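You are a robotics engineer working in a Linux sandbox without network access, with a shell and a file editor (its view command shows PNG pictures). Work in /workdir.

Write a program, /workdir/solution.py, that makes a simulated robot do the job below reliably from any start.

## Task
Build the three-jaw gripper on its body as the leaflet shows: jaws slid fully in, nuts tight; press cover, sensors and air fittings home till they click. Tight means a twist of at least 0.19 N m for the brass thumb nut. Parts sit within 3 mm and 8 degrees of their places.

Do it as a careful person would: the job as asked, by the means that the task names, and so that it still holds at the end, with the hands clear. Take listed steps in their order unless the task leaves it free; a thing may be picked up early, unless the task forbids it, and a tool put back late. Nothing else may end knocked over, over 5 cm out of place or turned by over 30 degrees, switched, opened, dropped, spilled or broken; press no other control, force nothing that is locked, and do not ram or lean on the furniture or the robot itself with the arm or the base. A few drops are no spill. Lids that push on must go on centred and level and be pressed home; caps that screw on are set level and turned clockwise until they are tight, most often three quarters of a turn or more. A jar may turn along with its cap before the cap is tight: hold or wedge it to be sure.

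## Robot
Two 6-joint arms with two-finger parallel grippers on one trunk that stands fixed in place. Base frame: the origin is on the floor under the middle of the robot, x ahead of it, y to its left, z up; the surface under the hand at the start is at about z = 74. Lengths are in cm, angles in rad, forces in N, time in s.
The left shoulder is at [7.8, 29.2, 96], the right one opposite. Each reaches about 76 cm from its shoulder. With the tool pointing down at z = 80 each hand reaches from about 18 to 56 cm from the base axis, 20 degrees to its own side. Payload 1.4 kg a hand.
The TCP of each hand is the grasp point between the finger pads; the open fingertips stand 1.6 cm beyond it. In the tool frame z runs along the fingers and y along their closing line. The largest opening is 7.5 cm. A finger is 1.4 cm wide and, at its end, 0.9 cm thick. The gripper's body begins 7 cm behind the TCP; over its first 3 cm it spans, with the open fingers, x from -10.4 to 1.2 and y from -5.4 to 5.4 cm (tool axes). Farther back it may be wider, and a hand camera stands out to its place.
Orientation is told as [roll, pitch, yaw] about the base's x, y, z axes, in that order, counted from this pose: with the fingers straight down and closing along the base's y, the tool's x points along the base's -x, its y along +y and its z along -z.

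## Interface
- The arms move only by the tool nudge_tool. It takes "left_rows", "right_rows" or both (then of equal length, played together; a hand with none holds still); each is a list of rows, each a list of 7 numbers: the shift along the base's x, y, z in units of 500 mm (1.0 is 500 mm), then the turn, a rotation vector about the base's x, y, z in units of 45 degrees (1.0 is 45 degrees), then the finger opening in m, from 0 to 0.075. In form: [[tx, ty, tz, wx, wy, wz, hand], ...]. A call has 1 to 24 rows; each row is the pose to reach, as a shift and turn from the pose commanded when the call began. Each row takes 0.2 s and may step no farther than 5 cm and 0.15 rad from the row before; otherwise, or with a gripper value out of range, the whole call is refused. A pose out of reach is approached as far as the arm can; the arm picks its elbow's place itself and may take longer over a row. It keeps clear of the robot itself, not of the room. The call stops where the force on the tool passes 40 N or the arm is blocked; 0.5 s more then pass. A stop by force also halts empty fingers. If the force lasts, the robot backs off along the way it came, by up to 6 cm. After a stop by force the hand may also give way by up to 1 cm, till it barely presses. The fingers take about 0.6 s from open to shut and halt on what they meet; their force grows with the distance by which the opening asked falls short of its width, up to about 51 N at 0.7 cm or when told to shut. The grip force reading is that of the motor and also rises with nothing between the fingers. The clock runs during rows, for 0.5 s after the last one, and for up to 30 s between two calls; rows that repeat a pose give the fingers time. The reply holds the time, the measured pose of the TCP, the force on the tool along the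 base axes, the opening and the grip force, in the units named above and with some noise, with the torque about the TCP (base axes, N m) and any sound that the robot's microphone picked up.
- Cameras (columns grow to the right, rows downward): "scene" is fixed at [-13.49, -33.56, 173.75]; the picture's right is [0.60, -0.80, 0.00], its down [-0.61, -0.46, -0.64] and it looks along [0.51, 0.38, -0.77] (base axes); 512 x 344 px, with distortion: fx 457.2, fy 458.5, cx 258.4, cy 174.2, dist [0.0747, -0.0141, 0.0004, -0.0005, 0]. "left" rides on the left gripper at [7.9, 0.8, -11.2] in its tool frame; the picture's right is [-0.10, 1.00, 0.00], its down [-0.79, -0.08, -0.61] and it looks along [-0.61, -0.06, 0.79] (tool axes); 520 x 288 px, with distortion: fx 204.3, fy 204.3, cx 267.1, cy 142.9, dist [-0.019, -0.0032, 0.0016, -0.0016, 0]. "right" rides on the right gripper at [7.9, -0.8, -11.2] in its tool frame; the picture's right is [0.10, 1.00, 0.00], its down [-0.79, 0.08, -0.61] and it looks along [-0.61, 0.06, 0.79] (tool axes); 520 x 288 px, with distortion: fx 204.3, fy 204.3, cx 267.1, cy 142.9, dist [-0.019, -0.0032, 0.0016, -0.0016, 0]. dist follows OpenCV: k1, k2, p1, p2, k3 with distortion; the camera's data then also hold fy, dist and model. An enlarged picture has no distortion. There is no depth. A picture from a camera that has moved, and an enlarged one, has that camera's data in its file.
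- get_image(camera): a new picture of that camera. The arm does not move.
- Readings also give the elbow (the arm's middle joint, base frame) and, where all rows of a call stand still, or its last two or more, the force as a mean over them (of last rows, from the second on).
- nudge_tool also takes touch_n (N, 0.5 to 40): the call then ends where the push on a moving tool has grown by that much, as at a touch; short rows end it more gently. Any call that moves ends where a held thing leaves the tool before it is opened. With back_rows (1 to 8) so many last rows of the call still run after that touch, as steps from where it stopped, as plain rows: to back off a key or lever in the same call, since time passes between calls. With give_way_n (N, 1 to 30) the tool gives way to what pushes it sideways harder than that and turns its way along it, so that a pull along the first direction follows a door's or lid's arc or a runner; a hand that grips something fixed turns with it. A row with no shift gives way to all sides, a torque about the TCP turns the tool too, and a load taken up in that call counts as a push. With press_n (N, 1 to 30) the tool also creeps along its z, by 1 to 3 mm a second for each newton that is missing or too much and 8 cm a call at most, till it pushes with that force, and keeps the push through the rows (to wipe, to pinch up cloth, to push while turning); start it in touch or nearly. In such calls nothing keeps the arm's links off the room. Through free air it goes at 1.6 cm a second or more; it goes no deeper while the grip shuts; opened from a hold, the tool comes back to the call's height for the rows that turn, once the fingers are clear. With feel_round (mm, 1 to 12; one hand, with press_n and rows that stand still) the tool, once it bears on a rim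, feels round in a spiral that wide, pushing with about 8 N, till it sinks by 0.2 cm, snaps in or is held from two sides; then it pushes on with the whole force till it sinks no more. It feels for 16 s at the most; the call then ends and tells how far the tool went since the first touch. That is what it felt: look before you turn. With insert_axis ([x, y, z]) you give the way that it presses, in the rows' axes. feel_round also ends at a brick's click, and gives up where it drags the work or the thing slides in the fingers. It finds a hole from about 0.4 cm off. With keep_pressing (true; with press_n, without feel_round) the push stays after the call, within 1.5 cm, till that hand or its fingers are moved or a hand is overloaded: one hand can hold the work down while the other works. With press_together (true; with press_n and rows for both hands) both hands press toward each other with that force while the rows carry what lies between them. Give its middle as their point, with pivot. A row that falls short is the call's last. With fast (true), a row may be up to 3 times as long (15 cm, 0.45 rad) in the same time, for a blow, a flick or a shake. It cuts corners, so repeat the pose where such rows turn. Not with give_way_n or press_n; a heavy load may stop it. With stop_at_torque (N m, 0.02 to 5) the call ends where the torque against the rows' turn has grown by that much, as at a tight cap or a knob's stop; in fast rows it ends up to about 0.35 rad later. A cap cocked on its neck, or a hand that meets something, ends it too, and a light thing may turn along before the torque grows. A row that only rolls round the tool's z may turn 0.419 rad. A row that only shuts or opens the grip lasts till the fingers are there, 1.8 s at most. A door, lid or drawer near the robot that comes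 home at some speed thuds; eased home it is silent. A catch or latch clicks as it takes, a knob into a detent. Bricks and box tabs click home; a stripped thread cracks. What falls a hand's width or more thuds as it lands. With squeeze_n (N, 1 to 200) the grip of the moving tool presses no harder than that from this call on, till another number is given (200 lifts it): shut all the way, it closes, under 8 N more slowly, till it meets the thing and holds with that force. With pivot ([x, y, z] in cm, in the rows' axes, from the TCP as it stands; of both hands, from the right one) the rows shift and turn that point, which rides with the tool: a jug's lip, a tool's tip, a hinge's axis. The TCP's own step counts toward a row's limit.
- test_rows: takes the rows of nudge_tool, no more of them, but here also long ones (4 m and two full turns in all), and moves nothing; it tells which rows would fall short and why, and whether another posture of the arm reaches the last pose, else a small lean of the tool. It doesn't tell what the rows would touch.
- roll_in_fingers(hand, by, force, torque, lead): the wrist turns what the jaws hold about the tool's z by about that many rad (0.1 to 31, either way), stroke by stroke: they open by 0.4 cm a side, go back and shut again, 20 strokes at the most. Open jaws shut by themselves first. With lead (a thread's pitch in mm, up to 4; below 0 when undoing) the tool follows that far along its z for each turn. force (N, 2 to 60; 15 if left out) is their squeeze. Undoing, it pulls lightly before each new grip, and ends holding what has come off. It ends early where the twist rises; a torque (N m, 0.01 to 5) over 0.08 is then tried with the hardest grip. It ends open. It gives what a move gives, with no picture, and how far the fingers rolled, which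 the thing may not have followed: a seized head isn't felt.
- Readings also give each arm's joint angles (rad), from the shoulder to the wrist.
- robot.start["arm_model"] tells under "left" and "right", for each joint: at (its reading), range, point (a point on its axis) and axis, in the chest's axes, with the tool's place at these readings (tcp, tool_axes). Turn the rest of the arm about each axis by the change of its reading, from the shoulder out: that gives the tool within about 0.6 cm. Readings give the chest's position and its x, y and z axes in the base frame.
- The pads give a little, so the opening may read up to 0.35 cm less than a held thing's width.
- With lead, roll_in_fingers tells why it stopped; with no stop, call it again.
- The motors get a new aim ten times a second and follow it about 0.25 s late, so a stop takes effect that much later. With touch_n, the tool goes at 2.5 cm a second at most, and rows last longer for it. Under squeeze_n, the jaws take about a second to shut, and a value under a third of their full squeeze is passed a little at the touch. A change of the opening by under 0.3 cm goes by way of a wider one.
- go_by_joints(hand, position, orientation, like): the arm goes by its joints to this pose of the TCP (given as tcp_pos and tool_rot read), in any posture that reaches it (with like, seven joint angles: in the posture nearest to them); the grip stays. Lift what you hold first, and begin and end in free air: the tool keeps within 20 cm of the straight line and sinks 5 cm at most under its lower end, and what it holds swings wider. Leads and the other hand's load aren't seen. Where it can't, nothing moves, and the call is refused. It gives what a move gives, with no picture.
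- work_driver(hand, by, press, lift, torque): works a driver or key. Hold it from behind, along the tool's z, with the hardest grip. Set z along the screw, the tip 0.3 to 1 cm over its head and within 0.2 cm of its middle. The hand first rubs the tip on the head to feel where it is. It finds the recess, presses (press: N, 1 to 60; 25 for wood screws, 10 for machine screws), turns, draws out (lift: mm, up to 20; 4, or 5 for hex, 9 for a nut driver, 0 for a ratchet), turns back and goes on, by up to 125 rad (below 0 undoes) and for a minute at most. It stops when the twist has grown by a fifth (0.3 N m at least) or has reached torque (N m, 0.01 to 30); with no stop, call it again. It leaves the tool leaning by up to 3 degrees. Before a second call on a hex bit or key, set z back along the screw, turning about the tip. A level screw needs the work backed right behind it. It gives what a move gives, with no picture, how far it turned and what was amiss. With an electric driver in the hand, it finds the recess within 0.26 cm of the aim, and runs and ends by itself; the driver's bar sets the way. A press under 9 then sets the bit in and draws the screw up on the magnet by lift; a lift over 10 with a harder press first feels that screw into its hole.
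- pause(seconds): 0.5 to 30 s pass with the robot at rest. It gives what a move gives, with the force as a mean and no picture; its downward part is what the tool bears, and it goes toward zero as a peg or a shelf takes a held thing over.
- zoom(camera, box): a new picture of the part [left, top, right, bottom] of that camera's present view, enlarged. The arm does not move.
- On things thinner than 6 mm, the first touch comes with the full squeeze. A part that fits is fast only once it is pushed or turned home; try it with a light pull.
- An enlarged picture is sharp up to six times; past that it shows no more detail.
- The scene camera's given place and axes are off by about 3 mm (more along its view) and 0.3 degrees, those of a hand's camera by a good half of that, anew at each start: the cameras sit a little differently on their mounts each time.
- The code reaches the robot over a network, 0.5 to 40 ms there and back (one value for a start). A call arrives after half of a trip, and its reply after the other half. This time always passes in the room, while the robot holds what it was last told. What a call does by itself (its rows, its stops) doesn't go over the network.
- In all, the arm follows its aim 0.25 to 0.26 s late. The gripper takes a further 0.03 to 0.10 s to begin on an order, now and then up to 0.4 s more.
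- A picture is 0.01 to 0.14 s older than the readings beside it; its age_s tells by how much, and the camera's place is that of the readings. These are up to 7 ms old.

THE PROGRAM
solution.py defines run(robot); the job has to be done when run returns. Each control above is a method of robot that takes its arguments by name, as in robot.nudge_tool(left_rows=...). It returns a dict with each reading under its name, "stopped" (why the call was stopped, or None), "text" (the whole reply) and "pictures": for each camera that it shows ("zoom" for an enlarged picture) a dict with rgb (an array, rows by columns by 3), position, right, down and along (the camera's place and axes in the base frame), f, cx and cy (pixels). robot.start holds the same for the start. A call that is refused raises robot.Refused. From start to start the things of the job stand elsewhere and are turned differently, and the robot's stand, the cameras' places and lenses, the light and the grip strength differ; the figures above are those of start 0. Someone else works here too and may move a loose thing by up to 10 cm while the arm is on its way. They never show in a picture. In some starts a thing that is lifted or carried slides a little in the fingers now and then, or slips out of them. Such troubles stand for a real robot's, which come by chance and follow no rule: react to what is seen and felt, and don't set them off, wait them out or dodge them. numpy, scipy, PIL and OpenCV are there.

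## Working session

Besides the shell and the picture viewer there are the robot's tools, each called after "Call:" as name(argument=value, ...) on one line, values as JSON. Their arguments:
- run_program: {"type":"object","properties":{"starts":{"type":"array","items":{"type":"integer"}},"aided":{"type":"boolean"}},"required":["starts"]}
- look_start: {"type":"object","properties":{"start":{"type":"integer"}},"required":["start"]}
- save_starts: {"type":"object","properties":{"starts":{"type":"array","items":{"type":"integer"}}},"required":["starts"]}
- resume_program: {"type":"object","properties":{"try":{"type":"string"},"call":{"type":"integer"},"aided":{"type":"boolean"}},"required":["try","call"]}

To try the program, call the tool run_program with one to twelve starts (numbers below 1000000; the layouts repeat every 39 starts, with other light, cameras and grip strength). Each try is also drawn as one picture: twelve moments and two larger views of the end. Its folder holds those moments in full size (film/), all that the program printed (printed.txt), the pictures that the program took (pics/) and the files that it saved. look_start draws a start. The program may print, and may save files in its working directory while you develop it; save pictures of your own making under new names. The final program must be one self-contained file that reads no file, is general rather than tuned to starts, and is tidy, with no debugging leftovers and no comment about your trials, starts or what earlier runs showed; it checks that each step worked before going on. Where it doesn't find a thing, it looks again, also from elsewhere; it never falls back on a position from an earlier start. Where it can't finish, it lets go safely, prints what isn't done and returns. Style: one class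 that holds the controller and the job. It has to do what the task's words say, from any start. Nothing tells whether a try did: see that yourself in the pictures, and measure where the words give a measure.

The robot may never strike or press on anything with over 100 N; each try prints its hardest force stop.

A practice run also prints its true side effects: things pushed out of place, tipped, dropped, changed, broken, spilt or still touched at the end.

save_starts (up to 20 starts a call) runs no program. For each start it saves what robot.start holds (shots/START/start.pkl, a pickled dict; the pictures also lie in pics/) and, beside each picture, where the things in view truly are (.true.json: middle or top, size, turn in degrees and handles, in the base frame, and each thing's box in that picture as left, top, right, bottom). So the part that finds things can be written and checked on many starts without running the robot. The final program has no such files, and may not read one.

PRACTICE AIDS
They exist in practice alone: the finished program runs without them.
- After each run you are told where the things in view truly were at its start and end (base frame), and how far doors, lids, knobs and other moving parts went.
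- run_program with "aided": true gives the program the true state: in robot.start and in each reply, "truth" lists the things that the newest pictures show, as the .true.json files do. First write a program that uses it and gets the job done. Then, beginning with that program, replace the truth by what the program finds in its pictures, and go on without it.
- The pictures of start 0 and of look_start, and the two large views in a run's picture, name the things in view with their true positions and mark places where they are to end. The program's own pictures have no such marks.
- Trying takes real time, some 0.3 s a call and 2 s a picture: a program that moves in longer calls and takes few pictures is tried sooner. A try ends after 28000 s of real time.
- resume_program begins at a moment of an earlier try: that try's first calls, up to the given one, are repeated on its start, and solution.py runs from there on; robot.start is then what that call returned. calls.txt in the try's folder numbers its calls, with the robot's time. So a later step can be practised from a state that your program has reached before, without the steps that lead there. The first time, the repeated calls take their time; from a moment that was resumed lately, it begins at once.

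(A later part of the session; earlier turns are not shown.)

```bash
cd /workdir; cat src/c_vision.py src/d_detect.py
```

```text
# --------------------------------------------------------------------------------------------------- vision
# A view has a camera pose T, a matrix K and an image. Things are pairs of a shape and its pose in the room.

TINTS = {"red": (1.0, 0.15), "orange": (0.58, -0.6), "brass": (0.14, -0.58), "green": (-0.95, -0.35),
         "blue": (-0.55, 0.85)}
FIELD = np.array([(1, 0, 2.0), (-1, 0, 2.0), (0, 1, 2.0), (0, -1, 2.0)])


def make_view(picture):
    K = np.array([[picture["f"], 0, picture["cx"]], [0, picture.get("fy", picture["f"]), picture["cy"]], [0, 0, 1.0]])
    rgb = np.ascontiguousarray(picture["rgb"])
    if "dist" in picture:
        maps = cv2.initUndistortRectifyMap(K, np.array(picture["dist"], float), None, K, rgb.shape[1::-1], cv2.CV_32F)
        rgb = cv2.remap(rgb, *maps, cv2.INTER_CUBIC, borderMode=cv2.BORDER_REPLICATE)
    axes = Rotation.from_matrix(np.array([picture["right"], picture["down"], picture["along"]]).T)
    return Rec(T=pose(picture["position"], axes.as_rotvec()), K=K, image=rgb.astype(np.float32),
               size=np.array(rgb.shape[1::-1]), covers=[])


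def pixels(view, points):
    local = apply(inv(view.T), points)
    return local[..., :2] / np.maximum(local[..., 2:], 0.5) * view.K[(0, 1), (0, 1)] + view.K[:2, 2]


def inside(view, uv, margin=0):
    return ((uv >= margin) & (uv <= view.size - 1 - margin)).all(-1)


def ground(view, uv, height):
    """Where the ray through a pixel meets this height."""
    ray = (uv - view.K[:2, 2]) / view.K[(0, 1), (0, 1)] @ view.T[:3, :2].T + view.T[:3, 2]
    return view.T[:3, 3] + ray * (height - view.T[2, 3]) / np.minimum(ray[..., 2:], -1e-3)


def facing(view, shape, T):
    eye = apply(inv(T), view.T[:3, 3])
    return (shape.normals * (eye - shape.points[shape.faces[:, 0]])).sum(1) > 0


def hidden(view, points, things):
    """Which of the points lie behind one of the things."""
    camera = inv(view.T)
    local = apply(camera, points)
    out = np.zeros(len(points), bool)
    rays = unit(local)
    local = (local - 0.04 * rays).astype(np.float32)
    for shape, T in things:
        middle = apply(camera @ T, shape.middle)
        near = np.flatnonzero(norm(np.cross(rays, middle), axis=1) < shape.radius)
        if len(near):
            corners = apply(camera @ T, shape.points)[shape.faces[facing(view, shape, T)]]
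            weights = inv(corners[np.abs(np.linalg.det(corners)) > 1e-7]).astype(np.float32)
            a, b, c = [local[near] @ weights[:, :, k].T for k in range(3)]
            out[near] |= ((a > 0) & (b > 0) & (c > 0) & (a + b + c > 1)).any(1)
    return out


def outline(view, shape, T, others=(), step=4.0, creases=True):
    """Points along the shape's edges that the view shows, with the edges' normals in the picture."""
    front = facing(view, shape, T)[shape.sides]
    edges = shape.edges[(front[:, 0] != front[:, 1]) | (shape.crease & front.all(1) & creases)]
    edges = edges[(apply(inv(view.T) @ T, shape.points)[edges, 2] > 1).all(1)]
    along = np.diff(pixels(view, apply(T, shape.points))[edges], axis=1)[:, 0]
    lengths = np.minimum(norm(along, axis=1), 1500)
    marks = np.arange(step / 2, lengths.sum(), step)
    k = np.searchsorted(np.cumsum(lengths), marks)
    rest = ((np.cumsum(lengths)[k] - marks) / lengths[k])[:, None]
    points = shape.points[edges[k, 0]] * rest + shape.points[edges[k, 1]] * (1 - rest)
    shown = inside(view, pixels(view, apply(T, points)), 3)
    shown[shown] = ~hidden(view, apply(T, points[shown]), [(shape, T), *view.covers, *others])
    return points[shown], unit(along[k[shown]])[:, ::-1] * (-1, 1)


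def nearest_edges(view, uv, normals, reach):
    """How far along each normal the picture has an edge, and how clear that is."""
    steps = np.arange(-reach - 1, reach + 1.01, 0.5)
    profile = 0
    for aside in (-1.5, 0, 1.5):
        at = ((uv + aside * normals[:, ::-1] * (1, -1))[:, None] + steps[:, None] * normals[:, None]).astype(np.float32)
        profile = profile + cv2.remap(view.image, at[..., 0], at[..., 1], cv2.INTER_CUBIC,
                                      borderMode=cv2.BORDER_REPLICATE) / 3
    slope = norm(profile[:, 2:] - profile[:, :-2], axis=2)
    slope *= np.sqrt(120 / (10 + np.clip(profile.mean((1, 2)), 20, 110)))[:, None]
    steps, before, peak, after = steps[2:-2], slope[:, :-2], slope[:, 1:-1], slope[:, 2:]
    score = ((peak >= before) & (peak > after)) * peak / (peak + 25) * np.exp(-0.5 * (steps / (0.6 * reach)) ** 2)
    best = np.arange(len(uv)), score.argmax(1)
    before, peak, after, found = before[best], peak[best], after[best], score[best] > 0
    offset = steps[best[1]] + 0.25 * (before - after) / np.minimum(before - 2 * peak + after, -1e-6)
    return offset * found, peak ** 2 / (peak ** 2 + 10 ** 2) * found


def track(view, shape, T, sigma, others=(), reaches=(8, 5, 3, 2), step=4.0, prior=None, creases=True):
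    """Fits the shape's edges to the picture. Sigma tells how far it may shift and turn from the prior pose.

    Returns the pose and the share of its edges that the picture bears out."""
    prior, stiffness = T if prior is None else prior, np.diag(np.array(sigma, float) ** -2)
    focal, support = view.K[(0, 1), (0, 1)], 0.0
    for reach in reaches:
        points, normals = outline(view, shape, T, others, step, creases)
        if len(points) < 10:
            return T, 0.0
        uv = pixels(view, apply(T, points))
        offset, clear = nearest_edges(view, uv, normals, reach)
        aim, scale = uv + offset[:, None] * normals, max(0.3 * reach, 0.5)
        for _ in range(4):
            to_camera = inv(view.T) @ T
            uv = pixels(view, apply(T, points))
            miss = ((aim - uv) * normals).sum(1)
            slope = np.c_[normals * focal, -(normals * (uv - view.K[:2, 2])).sum(1)] / apply(to_camera, points)[:, 2:]
            slope = slope @ to_camera[:3, :3]
            J = np.c_[slope, np.cross(points, slope)]
            weighted = J.T * clear / (1 + (miss / scale) ** 2) ** 2 / (4 * scale ** 2)
            change = np.linalg.solve(weighted @ J + stiffness, weighted @ miss - stiffness @ twist(inv(prior) @ T))
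            T = T @ pose(change[:3], change[3:])
        support = float((clear * (np.abs(miss) < 1)).mean())
    return T, support


def polish(view, shape, T, sigma, others=(), prior=None):
    """Fits again from poses nearer, farther and turned, as far as sigma allows, and keeps the best fit."""
    ray = T[:3, :3].T @ unit(apply(T, shape.middle) - view.T[:3, 3])
    best = track(view, shape, T, sigma, others, (4, 3, 2), 3, prior)
    for size in (1.0, 0.5):
        turn = size * np.minimum(sigma[3:], 0.12) * (np.array(sigma[3:]) > 0.045)
        changes = [pose(size * min(np.abs(ray) @ sigma[:3], 0.35) * ray), pose(turn=turn)][:1 + turn.any()]
        for change in (C for change in changes for C in (change, inv(change))):
            middle = pose(shape.middle)
            fit = track(view, shape, best[0] @ middle @ change @ inv(middle), sigma, others, (5, 3, 2, 2), 3, prior)
            best = max(best, fit, key=lambda f: f[1])
    return best


def edge_maps(view, shrink):
    """The edge strength of the shrunk picture for eight directions of the normal."""
    image = cv2.resize(view.image, None, fx=1 / shrink, fy=1 / shrink, interpolation=cv2.INTER_AREA)
    image = cv2.GaussianBlur(image, (0, 0), 0.7)
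    gx, gy = [cv2.Sobel(image, cv2.CV_32F, *order, scale=0.25) for order in ((1, 0), (0, 1))]
    xx, xy, yy = (gx * gx).sum(2), (gx * gy).sum(2), (gy * gy).sum(2)
    strength, angle = (xx + yy) / (xx + yy + 15 ** 2), np.arctan2(2 * xy, xx - yy) / 2
    return np.array([strength * np.cos(angle - k * np.pi / 8) ** 8 for k in range(8)], np.float32)


def direction_bins(normals):
    return np.round(np.arctan2(normals[:, 1], normals[:, 0]) / (np.pi / 8)).astype(int) % 8


def shifted(view, T, point, shift):
    """The pose moved square to the view, so that a point of it moves by this many pixels."""
    local = apply(inv(view.T) @ T, point)
    return pose(view.T[:3, :2] @ (shift * local[2] / view.K[(0, 1), (0, 1)])) @ T


def slide(view, shape, guesses, reach, others=(), shrink=2, keep=3):
    """The guessed poses that match the picture best once they are slid over it, best first."""
    margin = int(reach / shrink)
    maps = np.pad(edge_maps(view, shrink), ((0, 0), (margin, margin + 1), (margin, margin + 1)), constant_values=0.08)
    found = []
    for T in guesses:
        points, normals = outline(view, shape, T, others, 2.5 * shrink)
        if len(points) >= 10:
            x, y = np.round((pixels(view, apply(T, points)) + 0.5) / shrink - 0.5).astype(int).T
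            match = sum(maps[k, j:j + 2 * margin + 1, i:i + 2 * margin + 1]
                        for k, i, j in zip(direction_bins(normals), x, y)) / (len(points) + 10)
            _, best, _, at = cv2.minMaxLoc(match)
            found.append((best, shifted(view, T, points.mean(0), (np.array(at) - margin) * shrink)))
    return [T for _, T in sorted(found, key=lambda f: -f[0])[:keep]]


def sweep(view, shape, xs, ys, yaws, others=(), keep=4):
    """The upright poses on the table at which the shape's edges match the picture best."""
    maps, found = edge_maps(view, 2), []
    for x in np.array_split(xs, 2):
        for y in np.array_split(ys, 3):
            places = np.stack(np.meshgrid(x, y, [TABLE]), -1).reshape(-1, 3)
            for yaw in yaws:
                points, normals = outline(view, shape, pose(places.mean(0), yaw * UP), others, 4)
                if len(points) >= 30:
                    some = slice(None, None, len(points) // 150 + 1)
                    uv = pixels(view, places[:, None] + apply(about(2, yaw), points[some]))
                    i, j = np.moveaxis(np.clip(uv // 2, 0, view.size // 2 - 1).astype(int), -1, 0)
                    match = np.where(inside(view, uv), maps[direction_bins(normals[some]), j, i], 0.1).mean(1)
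                    found.append((match.max(), pose(places[match.argmax()], yaw * UP)))
    return [T for _, T in sorted(found, key=lambda f: -f[0])[:keep]]


def clipped(polygon):
    """The part of a polygon, in a camera's frame, that lies in front of the camera."""
    for side in FIELD:
        corners = [(a, b, a @ side, b @ side) for a, b in zip(polygon, np.roll(polygon, -1, 0))]
        polygon = np.reshape([p for a, b, u, v in corners
                              for p in [a] * int(u > 0) + [a + (b - a) * u / (u - v + 1e-12)] * int(u * v < 0)], (-1, 3))
    return polygon


def paint(view, things, colours=None, corner=(0, 0), size=None, shrink=1.0):
    """A mask of the things' faces, or of those in these colours, for the picture or a shrunk part of it."""
    def project(local):
        uv = local[..., :2] / np.maximum(local[..., 2:], 1e-3) * view.K[(0, 1), (0, 1)] + view.K[:2, 2]
        return np.round(((uv - corner + 0.5) / shrink - 0.5) * 8).astype(np.int32)

    mask = np.zeros((view.size if size is None else size)[::-1], np.uint8)
    for shape, T in things:
        to_camera = inv(view.T) @ T
        triangles = apply(to_camera, shape.points)[shape.faces]
        within = triangles @ FIELD.T > 0
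        shown = np.flatnonzero(facing(view, shape, T) & within.any(1).all(1))
        whole, corners = within.all((1, 2)), project(triangles)
        values = np.isin(shape.colours, shape.colours if colours is None else colours).astype(int).tolist()
        for k in shown[np.argsort(-norm(apply(to_camera, shape.centres[shown]), axis=1))]:
            polygon = corners[k] if whole[k] else project(clipped(triangles[k]))
            if len(polygon):
                cv2.fillConvexPoly(mask, polygon, values[k], shift=3)
    return mask


def grown(mask, by):
    return cv2.dilate(mask, cv2.getStructuringElement(cv2.MORPH_ELLIPSE, (2 * int(by) + 1,) * 2))


def tones(view):
    """Red and blue against green, and the brightness, all as logarithms."""
    red, green, blue = np.moveaxis(np.log(np.maximum(cv2.GaussianBlur(view.image, (0, 0), 0.7), 0) + 8), -1, 0)
    return np.stack([red - green, blue - green, green], -1)


def colour_maps(view, table):
    """For each colour, how much each pixel looks like it beside the table's tone."""
    tone = tones(view) - table
    maps = {}
    for name, tint in TINTS.items():
        share = tone[..., :2] @ tint / np.dot(tint, tint)
        aside = np.abs(tone[..., :2] @ (tint[1], -tint[0])) / np.dot(tint, tint) / (0.04 + 0.2 * np.abs(share))
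        maps[name] = np.clip(share / 0.25 - 1.1, 0, 1) * np.clip(2 - aside, 0, 1)
    cool = tone[..., 1] - 0.3 * tone[..., 0] + 0.15 * np.clip(-tone[..., 2] - 0.7, 0, 0.7)
    maps["grey"] = (np.clip(cool / 0.08 - 1, 0, 1) * np.clip(4 - cool / 0.14, 0, 1)
                    * np.clip(3 - np.abs(tone[..., 0] + 0.08) / 0.07, 0, 1))
    return {name: m.astype(np.float32) for name, m in maps.items()}


def table_tone(view, things):
    """The commonest tone where the view shows the table in front of the robot, or None."""
    i, j = np.mgrid[2:view.size[0]:5, 2:view.size[1]:5].reshape(2, -1)
    x, y, _ = ground(view, np.c_[i, j], TABLE).T
    free = (x > 20) & (x < 70) & (np.abs(y) < 50) & (grown(paint(view, [*view.covers, *things]), 4)[j, i] == 0)
    samples = tones(view)[j[free], i[free]]
    samples = samples[samples[:, 1] - samples[:, 0] < -0.08]
    return np.median(samples, 0) if len(samples) > 500 else None


def colour_match(view, likeness, known, kind, T, reach):
    """Slides the part over the picture to where its colour fills it and ends at its rim."""
    middle = apply(T, kind.shape.middle)
    per_cm = view.K[0, 0] / apply(inv(view.T), middle)[2]
    shrink = max(1.0, per_cm / 8)
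    rim, margin = max(2, int(0.35 * per_cm / shrink)), int(reach * per_cm / shrink)
    uv = pixels(view, apply(T, kind.shape.points))
    corner, size = uv.min(0) - (rim + 1) * shrink, (np.ptp(uv, axis=0) / shrink).astype(int) + 2 * rim + 3
    body = paint(view, [(kind.shape, T)], [kind.colour], corner, size, shrink)
    around = grown(body, rim) - body
    warp = np.c_[np.eye(2) * shrink, corner + (0.5 - margin) * shrink - 0.5]
    seen, alike = [cv2.warpAffine(m, warp, tuple(size + 2 * margin), flags=cv2.INTER_LINEAR | cv2.WARP_INVERSE_MAP)
                   for m in (known, likeness * known)]
    shown, filled, spilt = [cv2.matchTemplate(m, t.astype(np.float32), cv2.TM_CCORR)
                            for m, t in ((seen, body), (alike, body), (alike, around))]
    match = (filled - 0.3 * (shown - filled)) / (shown + spilt + 0.3 * (body.sum() - shown) + 1)
    _, best, _, at = cv2.minMaxLoc(match)
    return best, shifted(view, T, kind.shape.middle, (np.array(at) - margin) * shrink)


def rest_guesses(kind):
    for number, rest in enumerate(kind.rests):
        level = kind.axial and abs(rest[2, 2]) > 0.99
        for yaw in [0.0] if level else np.arange(0, 2 * np.pi, np.pi / 9):
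            yield number, about(2, yaw) @ rest


def identify(view, likeness, known, colour, uv, reach, floor, things, slack):
    """The part of this colour that best explains the picture round a pixel, as a record, or None."""
    guesses = []
    for kind in (k for k in KINDS if k.colour == colour):
        coloured = kind.shape.points[kind.shape.faces[kind.shape.colours == colour]].reshape(-1, 3)
        centre = np.median(coloured, 0) if kind is JAW else (coloured.min(0) + coloured.max(0)) / 2
        matches = []
        for number, T in rest_guesses(kind):
            middle = apply(T, centre)
            T = pose(ground(view, uv, floor(ground(view, uv, TABLE + PLATE + middle[2])) + middle[2]) - middle) @ T
            matches.append((*colour_match(view, likeness, known, kind, T, reach), kind, number))
        guesses += sorted(matches, key=lambda m: -m[0])[:6]
    best, top = None, max(g[0] for g in guesses)
    for match, T, kind, number in guesses:
        if match < max(0.25, top - 0.2):
            continue
        rest, eye, middle = kind.rests[number], view.T[:3, 3], apply(T, kind.shape.middle)
        height = apply(rest, kind.shape.middle)[2]
        height += floor(ground(view, pixels(view, middle), TABLE + PLATE + height))
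        T = pose((middle - eye) * (height - middle[2]) / (middle[2] - eye[2])) @ T
        sigma = np.abs(np.r_[rest[:3, :3].T @ (1, 1, slack), rest[:3, :3].T @ (slack / 20, slack / 20, 0.3)])
        far = max(3, int(0.35 * view.K[0, 0] / norm(middle - eye)))
        T, support = track(view, kind.shape, T, sigma, things, (far, (far + 2) // 2, 2, 2), max(1.5, far / 3))
        score = support * colour_match(view, likeness, known, kind, T, 0)[0]
        if best is None or score > best.score:
            best = Rec(kind=kind, T=T, rest=number, score=score, sigma=sigma)
    if best and best.score > 0.15:
        best.T, support = polish(view, best.kind.shape, best.T, best.sigma, things)
        best.score = support * colour_match(view, likeness, known, best.kind, best.T, 0)[0]
    return best


def open_ground(view, colour, things):
    """Where in the picture this colour would tell of a loose part."""
    masking = [(shape, T) for shape, T in things if colour == "grey" or {colour, "print"} & set(shape.colours)]
    blocked = paint(view, masking, None if colour == "grey" else [colour, "print"]) | paint(view, view.covers)
    return 1 - grown(blocked, 1 + view.K[0, 0] / 250).astype(np.float32)


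def blobs(view, likeness, least):
    """Patches of a colour that are about a part's size, as their pixel, their place and their span."""
    mask = cv2.morphologyEx((likeness > 0.5).astype(np.uint8), cv2.MORPH_OPEN, np.ones((2, 2)))
    _, _, boxes, centres = cv2.connectedComponentsWithStats(mask)
    for size, uv in zip(boxes[1:], centres[1:]):
        place = ground(view, uv, TABLE + 1.2)
        per_cm = view.K[0, 0] / apply(inv(view.T), place)[2]
        area, span = size[4] / per_cm ** 2, size[2:4].max() / per_cm
        if per_cm > 3 and least < area < 50 and span < 14 and 16 < place[0] < 85 and abs(place[1]) < 66:
            yield uv, place, span
```

```bash
cd /workdir; cat src/e_robot.py
```

```text
# -------------------------------------------------------------------------------------------------- the job

STIFFNESS = np.array([80.0, 80.0, 80.0, 10.0, 10.0, 10.0])  # of the joints, in N m per rad
FRICTION = np.array([0.005, 0.014, 0.007, 0.006, 0.006, 0.006])  # how far each joint trails its aim
DITHER = np.array([-0.009, 0.024, -0.016, -0.013, 0.012, -0.012])  # a shake that just breaks the joints loose
FADE = 1.4 * (1 - np.arange(11) / 10) * (-1) ** np.arange(11)
TRAVEL_HEIGHT = 91.0
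MOUTH = 4.0  # how far out of its seat a jaw stands with its nose before the slot
NUT_GRIP = np.array([0.0, 0.0, 0.8])
TIGHT = 0.19  # N m


class Trouble(Exception):
    """A step did not work out."""


def leaning(yaw, pitch):
    """The tool turned about the vertical, with its fingers leaning away from the camera's side by pitch."""
    return about(2, yaw) @ about(1, -np.asarray(pitch)) @ DOWN


def tool_at(point, turned, point_in_tool):
    return pose(point - apply(turned, point_in_tool)) @ turned


def rise(T):
    return [lift(height) @ T for height in (0, 2.5, 6)]


def between(A, B, shares):
    shares = np.asarray(shares)[:, None]
    turned = pose(turn=shares * twist(B @ inv(A))[3:]) @ A
    turned[:, :3, 3] = A[:3, 3] + shares * (B[:3, 3] - A[:3, 3])
    return turned


class Assembly:
    def __init__(self, robot):
        self.robot = robot
        self.arms = [Rec(hand=hand, offsets=np.zeros(6), load=np.zeros(6), opening=7.5, held=None, sights=[],
                         shunned=[], parked=False, mounted=False) for hand in HANDS]
        self.clicked = False
        self.note(robot.start)
        self.cameras = {name: make_view(picture) for name, picture in robot.start["pictures"].items()}
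        for arm in self.arms:
            arm.command, arm.aim = arm.read, arm.q
            arm.mount = inv(arm.read) @ self.cameras[arm.hand].T
        self.body = self.leaflet = None
        self.body_hint, self.leaflet_support = ((45, 0, 0), (10, 10, 0.1)), 0.0
        self.table = {}
        self.loose, self.built = [], []

    # ---- moving

    def note(self, reply):
        self.reply = reply
        self.clicked = self.clicked or any(word in str(reply.get("heard")) for word in ("snap", "click"))
        for arm in self.arms:
            turn = Rotation.from_euler("xyz", reply[arm.hand + "_tool_rot"]).as_rotvec()
            arm.read = pose(reply[arm.hand + "_tcp_pos"], turn) @ DOWN
            arm.q = backward(arm.hand, arm.read)[0] + arm.offsets
            arm.tool = forward(arm.hand, arm.q)
            arm.width = reply[arm.hand + "_width"]
            arm.force = np.array(reply[arm.hand + "_ft_force"])
            arm.torque = np.array(reply[arm.hand + "_ft_torque"])

    def rows(self, arm, poses):
        rows = np.c_[(poses[:, :3, 3] - arm.command[:3, 3]) / 50, twist(poses @ inv(arm.command))[:, 3:] / (np.pi / 4),
                     [arm.opening / 100] * len(poses)]
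        return {arm.hand + "_rows": rows.tolist()}

    def reaches(self, arm, X):
        """Whether the robot would let the tool go straight to this pose and a little below."""
        poses = forward(arm.hand, backward(arm.hand, lift([0.0, -0.7]) @ X)[0] - arm.offsets)
        return "robot's body" not in self.robot.test_rows(**self.rows(arm, poses))["text"]

    def play(self, arm, joints, **options):
        """Sends joint aims as rows, with rows put in where a step is too long."""
        poses = [arm.command]
        for X in forward(arm.hand, np.asarray(joints) - arm.offsets):
            step = twist(inv(poses[-1]) @ X)
            count = int(max(norm(step[:3]) / 4.9, norm(step[3:]) / 0.147)) + 1
            poses += list(between(poses[-1], X, np.arange(1, count + 1) / count))
        arm.parked = False
        for first in range(1, len(poses), 24):
            part = np.array(poses[first:first + 24])
            self.note(self.robot.nudge_tool(**self.rows(arm, part), **options))
            arm.command = part[-1]
            if self.reply["stopped"]:
                arm.command, arm.aim, arm.load = arm.read, arm.q, np.zeros(6)
                raise Trouble(f"the {arm.hand} arm was stopped: {self.reply['stopped']}")

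    def paced(self, arm, path, speed):
        """Joint aims along a path, a row apart at this speed, and each ahead by its joint's friction."""
        poses = forward(arm.hand, path)
        steps = twist(inv(poses[:-1]) @ poses[1:])
        rows = np.r_[0, np.cumsum(np.maximum(norm(steps[:, :3], axis=1) / (0.2 * speed),
                                             norm(steps[:, 3:], axis=1) / 0.125) + 1e-9)]
        marks = np.linspace(0, rows[-1], int(rows[-1]) + 2)
        joints = np.array([np.interp(marks, rows, column) for column in path.T]).T
        lead = np.zeros(6)
        for k, change in enumerate(np.diff(joints, axis=0), 1):
            lead = np.clip(lead + 6 * change, -FRICTION, FRICTION)
            joints[k] += lead
        return joints[1:]

    def straight(self, arm, *poses):
        """The joint path along straight lines from the present aim through the poses."""
        poses = [forward(arm.hand, arm.aim), *poses]
        return np.vstack([backward(arm.hand, between(A, B, np.linspace(0, 1, 12)))[0]
                          for A, B in zip(poses, poses[1:])])

    def move(self, arm, *poses, speed=10.0, force=(0, 0, 0), torque=(0, 0, 0), shake=0.0, **options):
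        """Follows straight lines through the poses. The joints are aimed beyond them by as much as it takes for
        the held part, or the fingertips, to press with this force; a shake at the end breaks their friction."""
        path = self.straight(arm, *poses)
        rows, arm.aim = self.paced(arm, path, speed), path[-1]
        point = arm.held.T[:3, 3] if arm.held else TIP
        load = jacobian(arm.hand, arm.aim, point).T @ np.r_[np.array(force) / 100, torque] / STIFFNESS
        ramp = int(np.abs((load - arm.load) * STIFFNESS).max() / 1.5) + 1
        rows = np.vstack([rows, *[rows[-1]] * (ramp - len(rows))])
        rows += arm.load + np.minimum(np.arange(1, len(rows) + 1) / ramp, 1)[:, None] * (load - arm.load)
        if shake:
            rows = np.vstack([rows[:-1], arm.aim + load + shake * FADE[:, None] * DITHER])
        arm.load = load
        self.play(arm, rows, **options)

    def settle(self, arm, X, speed=8.0):
        """Comes to rest at a pose in free air. What is left of the miss goes into the later aims."""
        self.move(arm, X, speed=speed, shake=1.0)
        if norm(arm.tool[:3, 3] - X[:3, 3]) < 1.2:
            arm.command = between(arm.command, arm.read, [0.5])[0]

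    def reach(self, arm, X):
        """Settles with the fingers round a part, again if they come to rest too far off."""
        for _ in range(3):
            self.settle(arm, X)
            miss = norm(apply(arm.tool, PAD) - apply(X, PAD))
            self.log("reach", apply(arm.tool, PAD) - apply(X, PAD))
            if miss < 0.22:
                break
        if miss > 0.7:
            raise Trouble(f"the {arm.hand} hand does not get to its place")

    def grip(self, arm, opening, rows=1, **options):
        arm.opening = float(np.clip(opening, 0, 7.5))
        aim = backward(arm.hand, arm.command)[0] + arm.offsets
        self.play(arm, [aim] * rows, **options)

    def clearance(self, arm, poses, width, things, near=3.0):
        points = hand_points(round(float(width), 1))
        if arm and arm.held:
            points = np.vstack([points, apply(arm.held.T, arm.held.kind.shape.points[::7])])
        over_table, points = np.where(points[:, 2] > 0, 0.6, -0.3), apply(poses, points)
        return np.minimum(distance(points, things, near), (points[..., 2] - TABLE + over_table).min(1))

    def travel(self, arm, X):
        """Rises, crosses over at a safe height and comes down to the pose."""
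        for other in self.arms:
            if other is not arm and not other.parked and X is not arm.home:
                self.park(other)
        here = forward(arm.hand, arm.aim)
        things, best = self.things(), None
        for height in (TRAVEL_HEIGHT - 4, TRAVEL_HEIGHT, TRAVEL_HEIGHT + 4):
            A, B = [lift(max(0.0, height - P[2, 3])) @ P for P in (here, X)]
            qa, qb = backward(arm.hand, A)[0], backward(arm.hand, B)[0]
            middle = backward(arm.hand, pose(ARM_BASE[arm.hand] * (1, 1, 0) + (0, 0, 98))
                              @ about(2, (qa[0] + qb[0]) / 2) @ pose((36, 0, 0)) @ leaning(0, 0.3))[0]
            for stops in ([qa, qb], [qa, middle, qb], [qa, np.r_[qa[0], middle[1:]], np.r_[qb[0], middle[1:]], qb]):
                over = np.vstack([np.linspace(a, b, 14) for a, b in zip(stops, stops[1:])])
                room = self.clearance(arm, forward(arm.hand, over), arm.opening, things).min()
                merit = min(room, 2.0) - 0.1 * len(stops) - 0.01 * height
                if best is None or merit > best[0]:
                    best = merit, room, A, B, over
                if room > 2:
                    break
            if best[1] > 2:
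                break
        _, room, A, B, over = best
        down = backward(arm.hand, between(B, X, np.linspace(0, 1, 12)))[0]
        rows = self.paced(arm, np.vstack([self.straight(arm, A), over, down]), 16 if arm.held else 21)
        arm.aim = down[-1]
        arm.load = np.zeros(6)
        self.play(arm, rows)

    def park(self, arm):
        self.travel(arm, arm.home)
        arm.parked = True

    # ---- looking

    def things(self, but=None):
        """Everything that is known to stand on the table, and the robot's own stand."""
        fixed = [(BODY, self.body), (RACK, self.body), (LEAFLET, self.leaflet), (STAND, np.eye(4))]
        return ([(shape, T) for shape, T in fixed if T is not None]
                + [(part.kind.shape, part.T) for part in self.built + self.loose if part is not but])

    def look(self, arm=None, points=None, margin=1.0):
        """A picture of a hand's camera, or of the scene's, enlarged to these points and a margin round them."""
        name = arm.hand if arm else "scene"
        whole = self.cameras[name]
        whole.T = arm.tool @ arm.mount if arm else whole.T
        if points is None:
            picture = self.robot.get_image(camera=name)["pictures"][name]
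        else:
            uv = pixels(whole, points)
            margin *= whole.K[0, 0] / max(apply(inv(whole.T), points)[:, 2].mean(), 5)
            half = np.clip(((np.ptp(uv, axis=0) + 2 * margin) / whole.size).max(), 1 / 6, 0.9) * whole.size / 2
            middle = np.clip((uv.min(0) + uv.max(0)) / 2, half, whole.size - half)
            corners = np.round(np.r_[middle - half, middle + half]).astype(int).tolist()
            picture = self.robot.zoom(camera=name, box=corners)["pictures"]["zoom"]
        view = make_view(picture)
        view.T, view.name = whole.T, name
        if arm:
            view.covers = [(fingers(round(max(arm.width, 0.01), 2)), arm.tool)]
            view.covers += [(arm.held.kind.shape, arm.tool @ arm.held.T)] if arm.held else []
        return view

    def viewpoints(self, arm, point, away, pitches=(0.0, 0.2, 0.4)):
        """Free poses from which the hand's camera sees the point over its fingertips, with their joint angles."""
        azimuth = np.arctan2(*(point - ARM_BASE[arm.hand])[1::-1])
        turned = leaning(azimuth + np.linspace(-0.9, 0.9, 7)[:, None], np.array(pitches)[None]).reshape(-1, 4, 4)
        poses = tool_at(point, turned, arm.mount[:3, 3] + away * np.array([-0.34, 0, 0.94]))
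        joints, room = backward(arm.hand, poses)
        good = (room > 0.15) & (self.clearance(None, poses, 7.5, self.things(), 4.0) > 3)
        return poses[good], joints[good]

    def find_body(self, view, near=None):
        """The body's pose as this view has it, or None. Without a near pose the table's middle is searched."""
        guesses = [near] if near is not None else sweep(
            view, BODY, np.arange(30, 62, 0.4), np.arange(-22, 22, 0.4), np.radians([-20, -10, 0, 10, 20]), keep=3)
        guesses = [pose((s - 1) * (T[:3, 3] - view.T[:3, 3])) @ T @ about(2, a)
                   for T in guesses for s in (0.95, 1, 1.05) for a in (-0.08, 0, 0.08)]
        sigma = (1, 1, 1, 0.05, 0.05, 0.08) if view.covers else (1, 1, 0.3, 0.005, 0.005, 0.08)
        fits = [track(view, BODY, T, sigma, self.things()[4:], (10, 7, 5, 3, 2, 2), 5)
                for T in slide(view, BODY, guesses, 80, shrink=3)]
        T, support = max(fits, key=lambda fit: fit[1], default=(None, 0))
        self.show(view, "body", [(BODY, T)], support)
        return T if support > 0.55 else None

    def calibrate_mount(self, arm):
        """Corrects the camera's place on the hand by the outline of the fingers."""
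        shape = fingers(round(arm.width, 2), False)
        view = self.look(arm, apply(arm.tool, shape.points[shape.points[:, 2] > -2]), 0.5)
        view.covers = [(mesh([box(-9, 3, -9, 9, -7, -4.2)]), arm.tool)]
        T, support = track(view, shape, arm.tool, (0.13, 0.13, 0.13, 0.003, 0.003, 0.003),
                           reaches=(12, 8, 5, 3, 2), step=3, creases=False)
        self.show(view, "fingers", [(shape, T)], support)
        if support > 0.75:
            arm.mount, arm.mounted = inv(T) @ view.T, True

    def calibrate_joints(self):
        """Fits the joint offsets of both arms, and the body's place, to all sights of the body."""
        middle = lift(4.0)

        def misses(x):
            body = pose((x[0], x[1], TABLE), x[2] * UP) @ middle
            out = [x[3:] / 0.05, (x[:3] - self.body_hint[0]) / self.body_hint[1]]
            for arm, offsets in zip(self.arms, x[3:].reshape(2, 6)):
                if arm.sights:
                    joints, seen = map(np.array, zip(*arm.sights))
                    miss = twist(inv(body) @ forward(arm.hand, joints + offsets) @ arm.mount @ seen @ middle)
                    out.append(np.ravel(miss / (0.1, 0.1, 0.1, 0.006, 0.006, 0.006)))
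            return np.concatenate(out)

        first = np.r_[self.body[:2, 3], twist(self.body)[5], self.arms[0].offsets, self.arms[1].offsets]
        fit = least_squares(misses, first, loss="soft_l1", f_scale=2.0, x_scale="jac")
        self.body = pose((*fit.x[:2], TABLE), fit.x[2] * UP)
        for arm, offsets in zip(self.arms, fit.x[3:].reshape(2, 6)):
            arm.aim, arm.offsets = arm.aim + offsets - arm.offsets, offsets
        self.note(self.reply)
        self.log("calibration", fit.x, np.sqrt(np.mean(fit.fun[15:] ** 2)))

    def calibrate(self, arm):
        """Looks at the body from five postures that differ as much as may be."""
        used = []
        for away in (33, 28, 24, 28, 24, 30, 26, 30):
            middle = apply(self.body, (-1.5, 0, 3))
            poses, joints = self.viewpoints(arm, middle, away, (-0.2, 0.0, 0.2, 0.45, 0.6))
            if not len(poses):
                continue
            unlike = norm(joints[:, None] - used, axis=2).min(1) if used else -np.abs(joints[:, 5]) - joints[:, 1]
            self.travel(arm, poses[unlike.argmax()])
            used.append(arm.aim)
            if arm.sights:
                T = self.find_body(self.look(arm, apply(self.body, BODY.points[:16]), 0.3), self.body)
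            else:
                T = self.find_body(self.look(arm))
            if T is not None:
                arm.sights.append((arm.q - arm.offsets, inv(arm.tool @ arm.mount) @ T))
                if not arm.mounted and len(used) > 1:
                    self.calibrate_mount(arm)
                self.calibrate_joints()
                if len(arm.sights) in (1, 5):
                    self.find_leaflet(self.look(arm))
            if len(arm.sights) == 5:
                return
        if len(arm.sights) < 3:
            raise Trouble(f"the {arm.hand} camera does not find the gripper's body")

    def find_leaflet(self, view):
        x, y = self.body[:2, 3]
        guesses = sweep(view, LEAFLET, x + np.arange(12, 32, 0.6), y + np.arange(-20, 20, 0.6),
                        np.radians(np.arange(-21, 22, 3)))
        fits = [track(view, LEAFLET, T, (2, 2, 0.1, 0.005, 0.005, 0.1)) for T in guesses]
        T, support = max(fits, key=lambda fit: fit[1], default=(None, 0))
        self.show(view, "leaflet", [(LEAFLET, T)], support)
        if support > self.leaflet_support:
            self.leaflet, self.leaflet_support = T, support

    def floor(self, place):
        """The height of what a loose part stands on at this place."""
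        x, y, _ = apply(inv(self.body), place)
        return TABLE + PLATE * (-9.76 < x < 6.55 and abs(y) < 7.12)

    def prepare(self):
        """Finds the body and the leaflet, and calibrates both arms and the scene's camera."""
        for arm, side in zip(self.arms, (1, -1)):
            arm.home = pose(ARM_BASE[arm.hand] + (0, 0, 2)) @ about(2, side * 0.9) @ pose((33, 0, 0)) @ leaning(0, 0.2)
            self.park(arm)
        self.body = pose((45, 0, TABLE))
        scene = self.look()
        seen = self.find_body(scene)
        if seen is not None:
            seen = self.find_body(self.look(None, apply(seen, BODY.points[:16])), seen)
        if seen is not None:
            self.body = pose((*seen[:2, 3], TABLE), twist(seen)[5] * UP)
            self.body_hint = twist(seen)[[0, 1, 5]], (0.5, 0.5, 0.006)
        self.find_leaflet(scene)
        for arm in self.arms:
            self.calibrate(arm)
```

```bash
cd /workdir; cat src/f_map.py
```

```text
    # ---- keeping track of the loose parts

    def colours(self, view):
        tone = table_tone(view, self.things())
        if tone is not None:
            self.table[view.name] = tone
        return colour_maps(view, self.table.get(view.name, np.array([0.08, -0.25, 4.9])))

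    def inspect(self, arm, colour, place, expected=None):
        """Enlarges a place and tells which part of this colour is there, as this camera has it, or None."""
        view = self.look(arm, place[None], 3.6 if colour in ("grey", "orange", "blue") else 2.6)
        things = self.things()
        likeness, known = self.colours(view)[colour], open_ground(view, colour, things)
        near = sorted(blobs(view, likeness * known, 0.6), key=lambda blob: norm(blob[1] - place))[:2]
        found = [identify(view, likeness, known, colour, uv, 0.3 * span, self.floor, things, 0.3)
                 for uv, spot, span in near if norm(spot - place) < 4.5]
        found = [part for part in found if part and part.score > 0.33]
        found = [part for part in found if part.kind is expected] or found
        self.show(view, "inspect", [(p.kind.shape, p.T) for p in found], [(p.kind.name, p.rest, round(p.score, 2)) for p in found])
        return min(found, key=lambda part: norm(part.T[:2, 3] - place[:2]), default=None)

    def enter(self, part):
        """Puts a part on the list of loose ones, in place of any that it overlaps."""
        middle = apply(part.T, part.kind.shape.middle)
        same = [p for p in self.loose if norm((apply(p.T, p.kind.shape.middle) - middle)[:2])
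                < (1.9 if p.kind.colour == part.kind.colour else 0.8)]
        self.loose = [p for p in self.loose if p not in same] + [part]
        return part

    def scan(self, arm):
        """Takes a wide picture, drops the parts that are gone and looks closely at what is new."""
        view = self.look(arm)
        maps = self.colours(view)
        for part in list(self.loose):
            shape, colour = part.kind.shape, part.kind.colour
            mine = paint(view, [(shape, part.T)], [colour]) > 0
            others = paint(view, view.covers + self.things(part)) > 0
            if mine.sum() > 60 and inside(view, pixels(view, apply(part.T, shape.points))).all():
                if others[mine].mean() < 0.2 and maps[colour][mine & ~others].mean() < 0.12:
                    self.loose.remove(part)
        for colour, likeness in maps.items():
            known = open_ground(view, colour, self.things())
            known *= 1 - grown(paint(view, [(p.kind.shape, p.T) for p in self.loose
                                            if colour in p.kind.shape.colours]), 5)
            for _, place, _ in blobs(view, likeness * known, 2.5 if colour == "grey" else 0.8):
                if norm(place[:2] - view.T[:2, 3]) < 1.7 * (view.T[2, 3] - TABLE) + 4:
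                    part = self.inspect(arm, colour, place)
                    if part:
                        self.enter(part)
        self.show(view, "scan", [(p.kind.shape, p.T) for p in self.loose], len(self.loose))

    def missing(self, kind):
        return kind.count - sum(part.kind is kind for part in self.built + self.loose)

    def survey(self, kinds, shift=0.0):
        """Looks over the table, place by place, till none of these kinds is missing."""
        x = self.body[0, 3] + shift
        places = [(-14, 12), (10, 12), (-14, 36), (8, 36), (-22, 24), (18, 26), (-4, 48)]
        for arm in sorted(self.arms, key=lambda a: a.parked):
            side = np.sign(ARM_BASE[arm.hand][1])
            for k, (dx, y) in enumerate(places):
                if not any(self.missing(kind) > 0 for kind in kinds):
                    return
                poses, joints = self.viewpoints(arm, np.array([max(x + dx, 24), side * (y + shift), TABLE]), 31,
                                                (-0.4, -0.2, 0, 0.2, 0.4, 0.6))
                if len(poses):
                    self.travel(arm, poses[np.argmin(0.5 * np.abs(joints[:, 5]) - poses[:, 2, 0])])
                    self.scan(arm)

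    # ---- planning grips

    def grips(self, kind):
        """Poses of the tool in the part's frame, with the widths to pinch and how little each is liked."""
        poses, widths, dislike = [], [], []
        for point, width, turns in kind.holds:
            turns = turns or ([0.0] if kind.axial else np.arange(0, 2 * np.pi, np.pi / 12))
            for pitch in np.radians([-55, -45, -35, -25, -15, -5, 5, 12, 18, 24, 30, 36, 42]):
                poses += list(tool_at(np.array(point), leaning(np.array(turns), pitch), PAD))
                widths += [width] * len(turns)
                dislike += [2.5 * (pitch - 0.25) ** 2] * len(turns)
        return Rec(poses=np.array(poses), widths=np.array(widths), dislike=np.array(dislike))

    def options(self, kind, grips, places, spare, part=None, now=None):
        """For each arm and grip, the cost and the tool's pose of the best way to hold the part at its places.

        The first place is where the fingers open or shut, the others lie on the way there."""
        things, loose = self.things(part), [(p.kind.shape, p.T) for p in self.loose if p is not part]
        spins = about(2, np.arange(0, 2 * np.pi, np.pi / 18) if kind.axial else np.zeros(1))
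        poses = np.array(places)[:, None, None] @ spins[None, None] @ grips.poses[None, :, None]
        level = np.abs(poses[0, ..., 2, 1]) < 0.3
        reach = np.array([backward(arm.hand, poses)[1].min(0) for arm in self.arms])
        tried = level & (reach.max(0) > 0.08)
        room, berth = np.full((2, *tried.shape), -1.0)
        for width in np.unique(grips.widths):
            these = tried & (grips.widths == width)[:, None]
            if these.any():
                room[these] = np.min([self.clearance(None, P[these], width + spare, things, 1.5) for P in poses], 0)
                berth[these] = distance(apply(poses[0][these], hand_points(round(width + spare, 1))), loose, 2.5)
        cost = (0.15 / np.maximum(room, 0.02) + 0.8 / np.maximum(berth, 0.2) - 0.3 + 5 * poses[0, ..., 2, 1] ** 2
                + 0.08 / np.maximum(reach - 0.05, 0.01) + np.where((room > 0.02) & (reach > 0.08), 0, np.inf))
        for arm_cost, arm in zip(cost, self.arms):
            for X in arm.shunned:
                apart = norm(poses[0, ..., :3, 3] - X[:3, 3], axis=2) / 6 + norm(poses[0, ..., :3, :3] - X[:3, :3], axis=(2, 3))
                arm_cost += 4 * np.maximum(1 - apart, 0)
        if now:
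            cost += 0.2 * norm(poses[0, ..., :3, :3] - now.take[:3, :3], axis=(2, 3))
            cost[[arm is not now.arm for arm in self.arms]] += 1
        best = cost.argmin(2)
        return cost.min(2), poses[0][np.arange(len(grips.poses)), best]

    def spots(self, kind, rests, but):
        """Free places on the table where a part can be set down to be gripped anew."""
        x, y = np.mgrid[24:58:2.0, -30:31:2.0].reshape(2, -1)
        places = np.c_[x, y, 0 * x + TABLE + 1]
        merit = np.minimum(distance(places[:, None], self.things(but), 9.0), 0.7 * (x - 17))
        far = np.array([norm(places[:, :2] - base[:2], axis=1) for base in ARM_BASE.values()])
        both = merit - 0.4 * np.maximum(far.max(0) - 46, 0)
        chosen = {both.argmax(), np.where(norm(places - places[both.argmax()], axis=1) > 8, both, -99).argmax()}
        chosen |= {(merit - 0.2 * np.abs(reach - 40)).argmax() for reach in far}
        for place in (places[k] for k in chosen if merit[k] > 4):
            for rest in rests:
                for yaw in [0] if kind.axial and abs(rest[2, 2]) > 0.99 else np.arange(0, 2 * np.pi, np.pi / 4):
                    T = about(2, yaw) @ rest
                    T = pose((*(place - apply(T, kind.shape.middle))[:2], TABLE)) @ T
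                    yield Rec(kind=kind, seat=None, way=rise(T))

    def plan(self, parts, goals, now=None):
        """The first leg of the cheapest way to bring one of the parts to one of the goals, or None.

        If one grip won't do, the way leads over free spots. With `now`, the plan under way, its pose is preferred."""
        kind = parts[0].kind
        grips = self.grips(kind)
        takes = [self.options(kind, grips, rise(part.T), 1.2, part, now) for part in parts]
        ends = [Rec(goal=goal, options=self.options(kind, grips, goal.way, 0.9, parts[0] if now else None), onward=0.0)
                for goal in goals]
        for rests in ([], kind.rests[:1], kind.rests[1:]):
            ends += [Rec(goal=spot, options=self.options(kind, grips, spot.way, 1.2, parts[0]), onward=np.inf)
                     for spot in (self.spots(kind, rests, parts[0]) if rests else ())]
            for _ in range(3):
                onward = np.min([end.options[0] + end.onward for end in ends], 0) + grips.dislike
                for end in ends[len(goals):]:
                    end.onward = (end.options[0] + onward).min() + 2.5
            cost = np.array([[take[0] + end.options[0] + grips.dislike + end.onward for end in ends] for take in takes])
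            if cost.min() < 4 or now or (rests and cost.min() < 12):
                break
        p, e, a, g = np.unravel_index(cost.argmin(), cost.shape)
        if np.isfinite(cost.min()):
            return Rec(cost=cost.min(), arm=self.arms[a], part=parts[p], goal=ends[e].goal, width=grips.widths[g],
                       take=takes[p][1][a, g], put=ends[e].options[1][a, g])
        return None

    # ---- taking

    def approach(self, plan):
        """Brings the hand over the plan's part and looks at it from there. Returns the plan that then holds."""
        kind = plan.part.kind
        for _ in range(4):
            arm, part = plan.arm, plan.part
            top = apply(part.T, kind.shape.points)[:, 2].max()
            hover = lift(max(5.0, top + 3.4 - plan.take[2, 3])) @ plan.take
            arm.opening = min(plan.width + 1.2, 7.5)
            self.travel(arm, hover)
            self.scan(arm)
            middle = apply(part.T, kind.shape.middle)
            listed = min((p for p in self.loose if p.kind is kind), default=None,
                         key=lambda p: norm(apply(p.T, kind.shape.middle) - middle))
            if listed is None or norm(apply(listed.T, kind.shape.middle) - middle) > 12:
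                raise Trouble(f"the {kind.name} is no longer where it was")
            self.loose.remove(listed)
            part = self.inspect(arm, kind.colour, apply(listed.T, kind.shape.middle), kind)
            if part is None or self.enter(part).kind is not kind:
                raise Trouble(f"the {kind.name} is not recognised from close by")
            for other in [p for p in self.loose if p is not part and norm(p.T[:2, 3] - part.T[:2, 3]) < 7]:
                seen = self.inspect(arm, other.kind.colour, apply(other.T, other.kind.shape.middle), other.kind)
                if seen and seen.kind is other.kind and norm(seen.T[:3, 3] - other.T[:3, 3]) < 1.5:
                    other.T = seen.T
            plan = self.plan([part], [plan.goal], plan)
            if plan is None:
                raise Trouble(f"the {kind.name} cannot be gripped as planned")
            above = lift(hover[2, 3] - plan.take[2, 3]) @ plan.take
            away = twist(inv(hover) @ above)
            if plan.arm is arm and norm(away[:3]) < 3 and norm(away[3:]) < 0.5:
                arm.opening = min(plan.width + 1.2, 7.5)
                self.move(arm, above)
                if self.reaches(arm, plan.take):
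                    return plan
                arm.shunned.append(plan.take)
                raise Trouble(f"the robot's stand is in the way to the {kind.name}")
        raise Trouble(f"no steady view of the {kind.name}")

    def refit(self, arm, part, slack):
        """The pose of a part that lies between or before the open fingers, as the hand's camera now has it."""
        shape, things = part.kind.shape, self.things(part)
        view = self.look(arm, apply(part.T, shape.points), 0.5)
        sigma = np.r_[[slack] * 3, np.abs(part.T[:3, :3].T @ (0.015, 0.015, 0.05))]
        fits = [track(view, shape, T, sigma, things, (10, 6, 4, 3, 2), prior=part.T)
                for T in [part.T] + slide(view, shape, [part.T], 50, things)]
        T, support = polish(view, shape, max(fits, key=lambda fit: fit[1])[0], sigma, things, part.T)
        self.show(view, "between", [(shape, T)], support, T[:3, 3] - part.T[:3, 3], twist(inv(part.T) @ T)[3:])
        if support < 0.3:
            self.loose = [p for p in self.loose if p is not part]
            raise Trouble(f"the {part.kind.name} has been moved")
        return T

    def close_on(self, plan):
        """Comes down round the plan's part, aiming anew on the way, and shuts the fingers on it."""
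        arm, part, kind = plan.arm, plan.part, plan.part.kind
        pinch = apply(inv(part.T) @ plan.take, PAD)
        self.move(arm, lift(1.5) @ plan.take, speed=6)
        part.T = self.refit(arm, part, 0.3)
        self.reach(arm, tool_at(apply(part.T, pinch), plan.take, PAD))
        held = inv(arm.tool) @ self.refit(arm, part, 0.1)
        self.pinch(arm, plan.width, kind)
        arm.held = Rec(kind=kind, T=pose((0, -apply(held, pinch)[1], 0)) @ held, width=plan.width, pinch=pinch)

    def pinch(self, arm, width, kind):
        self.grip(arm, 0, 2, squeeze_n=200)
        self.log("gripped", kind.name, arm.hand, arm.width, width, "pitch", np.degrees(np.arcsin(-arm.tool[2, 0])))
        if not -0.45 < arm.width - width < 0.2:
            raise Trouble(f"the fingers did not close on the {kind.name}")

    def take(self, plan):
        """Grips the plan's part and lifts it. Returns the plan that it came to."""
        plan = self.approach(plan)
        try:
            self.close_on(plan)
        except Trouble:
            plan.arm.shunned.append(plan.take)
            raise
        self.loose.remove(plan.part)
        self.move(plan.arm, lift(5) @ plan.take)
        return plan

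    def measure_held(self, arm):
        """Finds the part between the fingers afresh, also where it has slid or turned."""
        held, shape = arm.held, arm.held.kind.shape
        if not self.still_held(arm):
            raise Trouble(f"the {held.kind.name} has slipped out of the fingers")
        last, others, sigma = arm.tool @ held.T, self.things(), np.array([0.15, 0.15, 0.15, 0.05, 0.05, 0.1])
        for margin, tilts, spins in ((0.5, (0, -0.12, 0.12), (0,)), (1.6, np.arange(-0.75, 0.8, 0.15), (0, -0.3, 0.3))):
            view = self.look(arm, apply(last, shape.points), margin)
            view.covers = view.covers[:1]
            turned = [pose(turn=a * inv(held.T)[:3, 1]) @ about(2, b)
                      for a in tilts for b in (spins if held.kind is JAW else (0,))]
            guesses = slide(view, shape, last @ pose(held.pinch) @ np.array(turned) @ pose(-held.pinch),
                            40 + 40 * margin, others, keep=int(2 + 2 * margin))
            fits = [track(view, shape, T, sigma, others, (10, 7, 4, 3, 2)) for T in [last] + guesses]
            T, support = polish(view, shape, max(fits, key=lambda f: f[1])[0], sigma * (2, 2, 2, 1, 1, 1), others)
            self.show(view, "held", [(shape, T)], support, twist(inv(arm.tool) @ T @ inv(held.T)), apply(inv(arm.tool) @ T, held.pinch))
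            if support > (0.45 if margin < 1 else 0.33):
                held.T = inv(arm.tool) @ T
                return
        raise Trouble(f"the {held.kind.name} is not recognised in the fingers")

    def holding_at(self, arm, place):
        """The tool's pose that brings the held part to a place; a round part keeps its turn."""
        now = forward(arm.hand, arm.aim) @ arm.held.T
        if arm.held.kind.axial:
            place = pose(place[:3, 3]) @ pose(turn=swing(now[:3, 2], place[:3, 2])) @ pose(-now[:3, 3]) @ now
        return place @ inv(arm.held.T)

    def carry(self, arm, *places, **options):
        poses = [self.holding_at(arm, place) for place in places]
        if backward(arm.hand, np.array(poses))[1].min() < 0.01:
            raise Trouble(f"the {arm.held.kind.name} is held so that its place is out of reach")
        self.move(arm, *poses, **options)

    def off(self, arm, place, point=(0, 0, 0)):
        """How far a point of the held part is from where it is to be, along the place's axes."""
        return apply(inv(place) @ arm.tool @ arm.held.T, np.array(point, float)) - point

    def bring(self, arm, goals):
        """Carries the held part to just over the goal that suits its grip best. Returns that goal."""
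        held, k = arm.held, self.arms.index(arm)
        grip = Rec(poses=inv(held.T)[None], widths=np.array([held.width]))
        ways = [(*[x[k, 0] for x in self.options(held.kind, grip, goal.way, 0.7)], goal) for goal in goals]
        cost, put, goal = min(ways, key=lambda way: way[0], default=(np.inf, None, None))
        self.log("bring", cost, goal and goal.way[0][:3, 3])
        if not np.isfinite(cost):
            raise Trouble(f"the {held.kind.name} is held so that it cannot be put in")
        self.travel(arm, goal.way[-1] @ inv(goal.way[0]) @ put)
        return goal

    def relax(self, arm):
        """Aims the joints where they are, so that the hand no longer pushes on anything."""
        self.move(arm, arm.tool)

    def let_go(self, arm, spare=0.9, away=4.5):
        """Opens the fingers and lifts the hand off."""
        width, arm.held = arm.held.width if arm.held else arm.width, None
        self.grip(arm, width + spare, 2)
        self.move(arm, lift(away) @ arm.tool, speed=5)

    def set_down(self, arm, spot):
        self.scan(arm)
        if distance(apply(spot.way[0], spot.kind.shape.points)[None], self.things())[0] < 1.5:
            raise Trouble("something has been put on the free spot")
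        self.settle(arm, self.holding_at(arm, lift(0.7) @ spot.way[0]))
        for depth in (0.3, 0.7, 1.1):
            self.carry(arm, lift(-depth) @ spot.way[0], speed=1.5)
            self.log("set down", (arm.tool @ arm.held.T)[:3, 3] - spot.way[0][:3, 3], arm.force)
            if (arm.tool @ arm.held.T)[2, 3] - spot.way[0][2, 3] > 0.35 - depth:
                break
        self.relax(arm)
        self.enter(Rec(kind=spot.kind, T=arm.tool @ arm.held.T))
        self.let_go(arm, 1.2)

    def show(self, *a):
        pass

    def log(self, *a):
        pass
```

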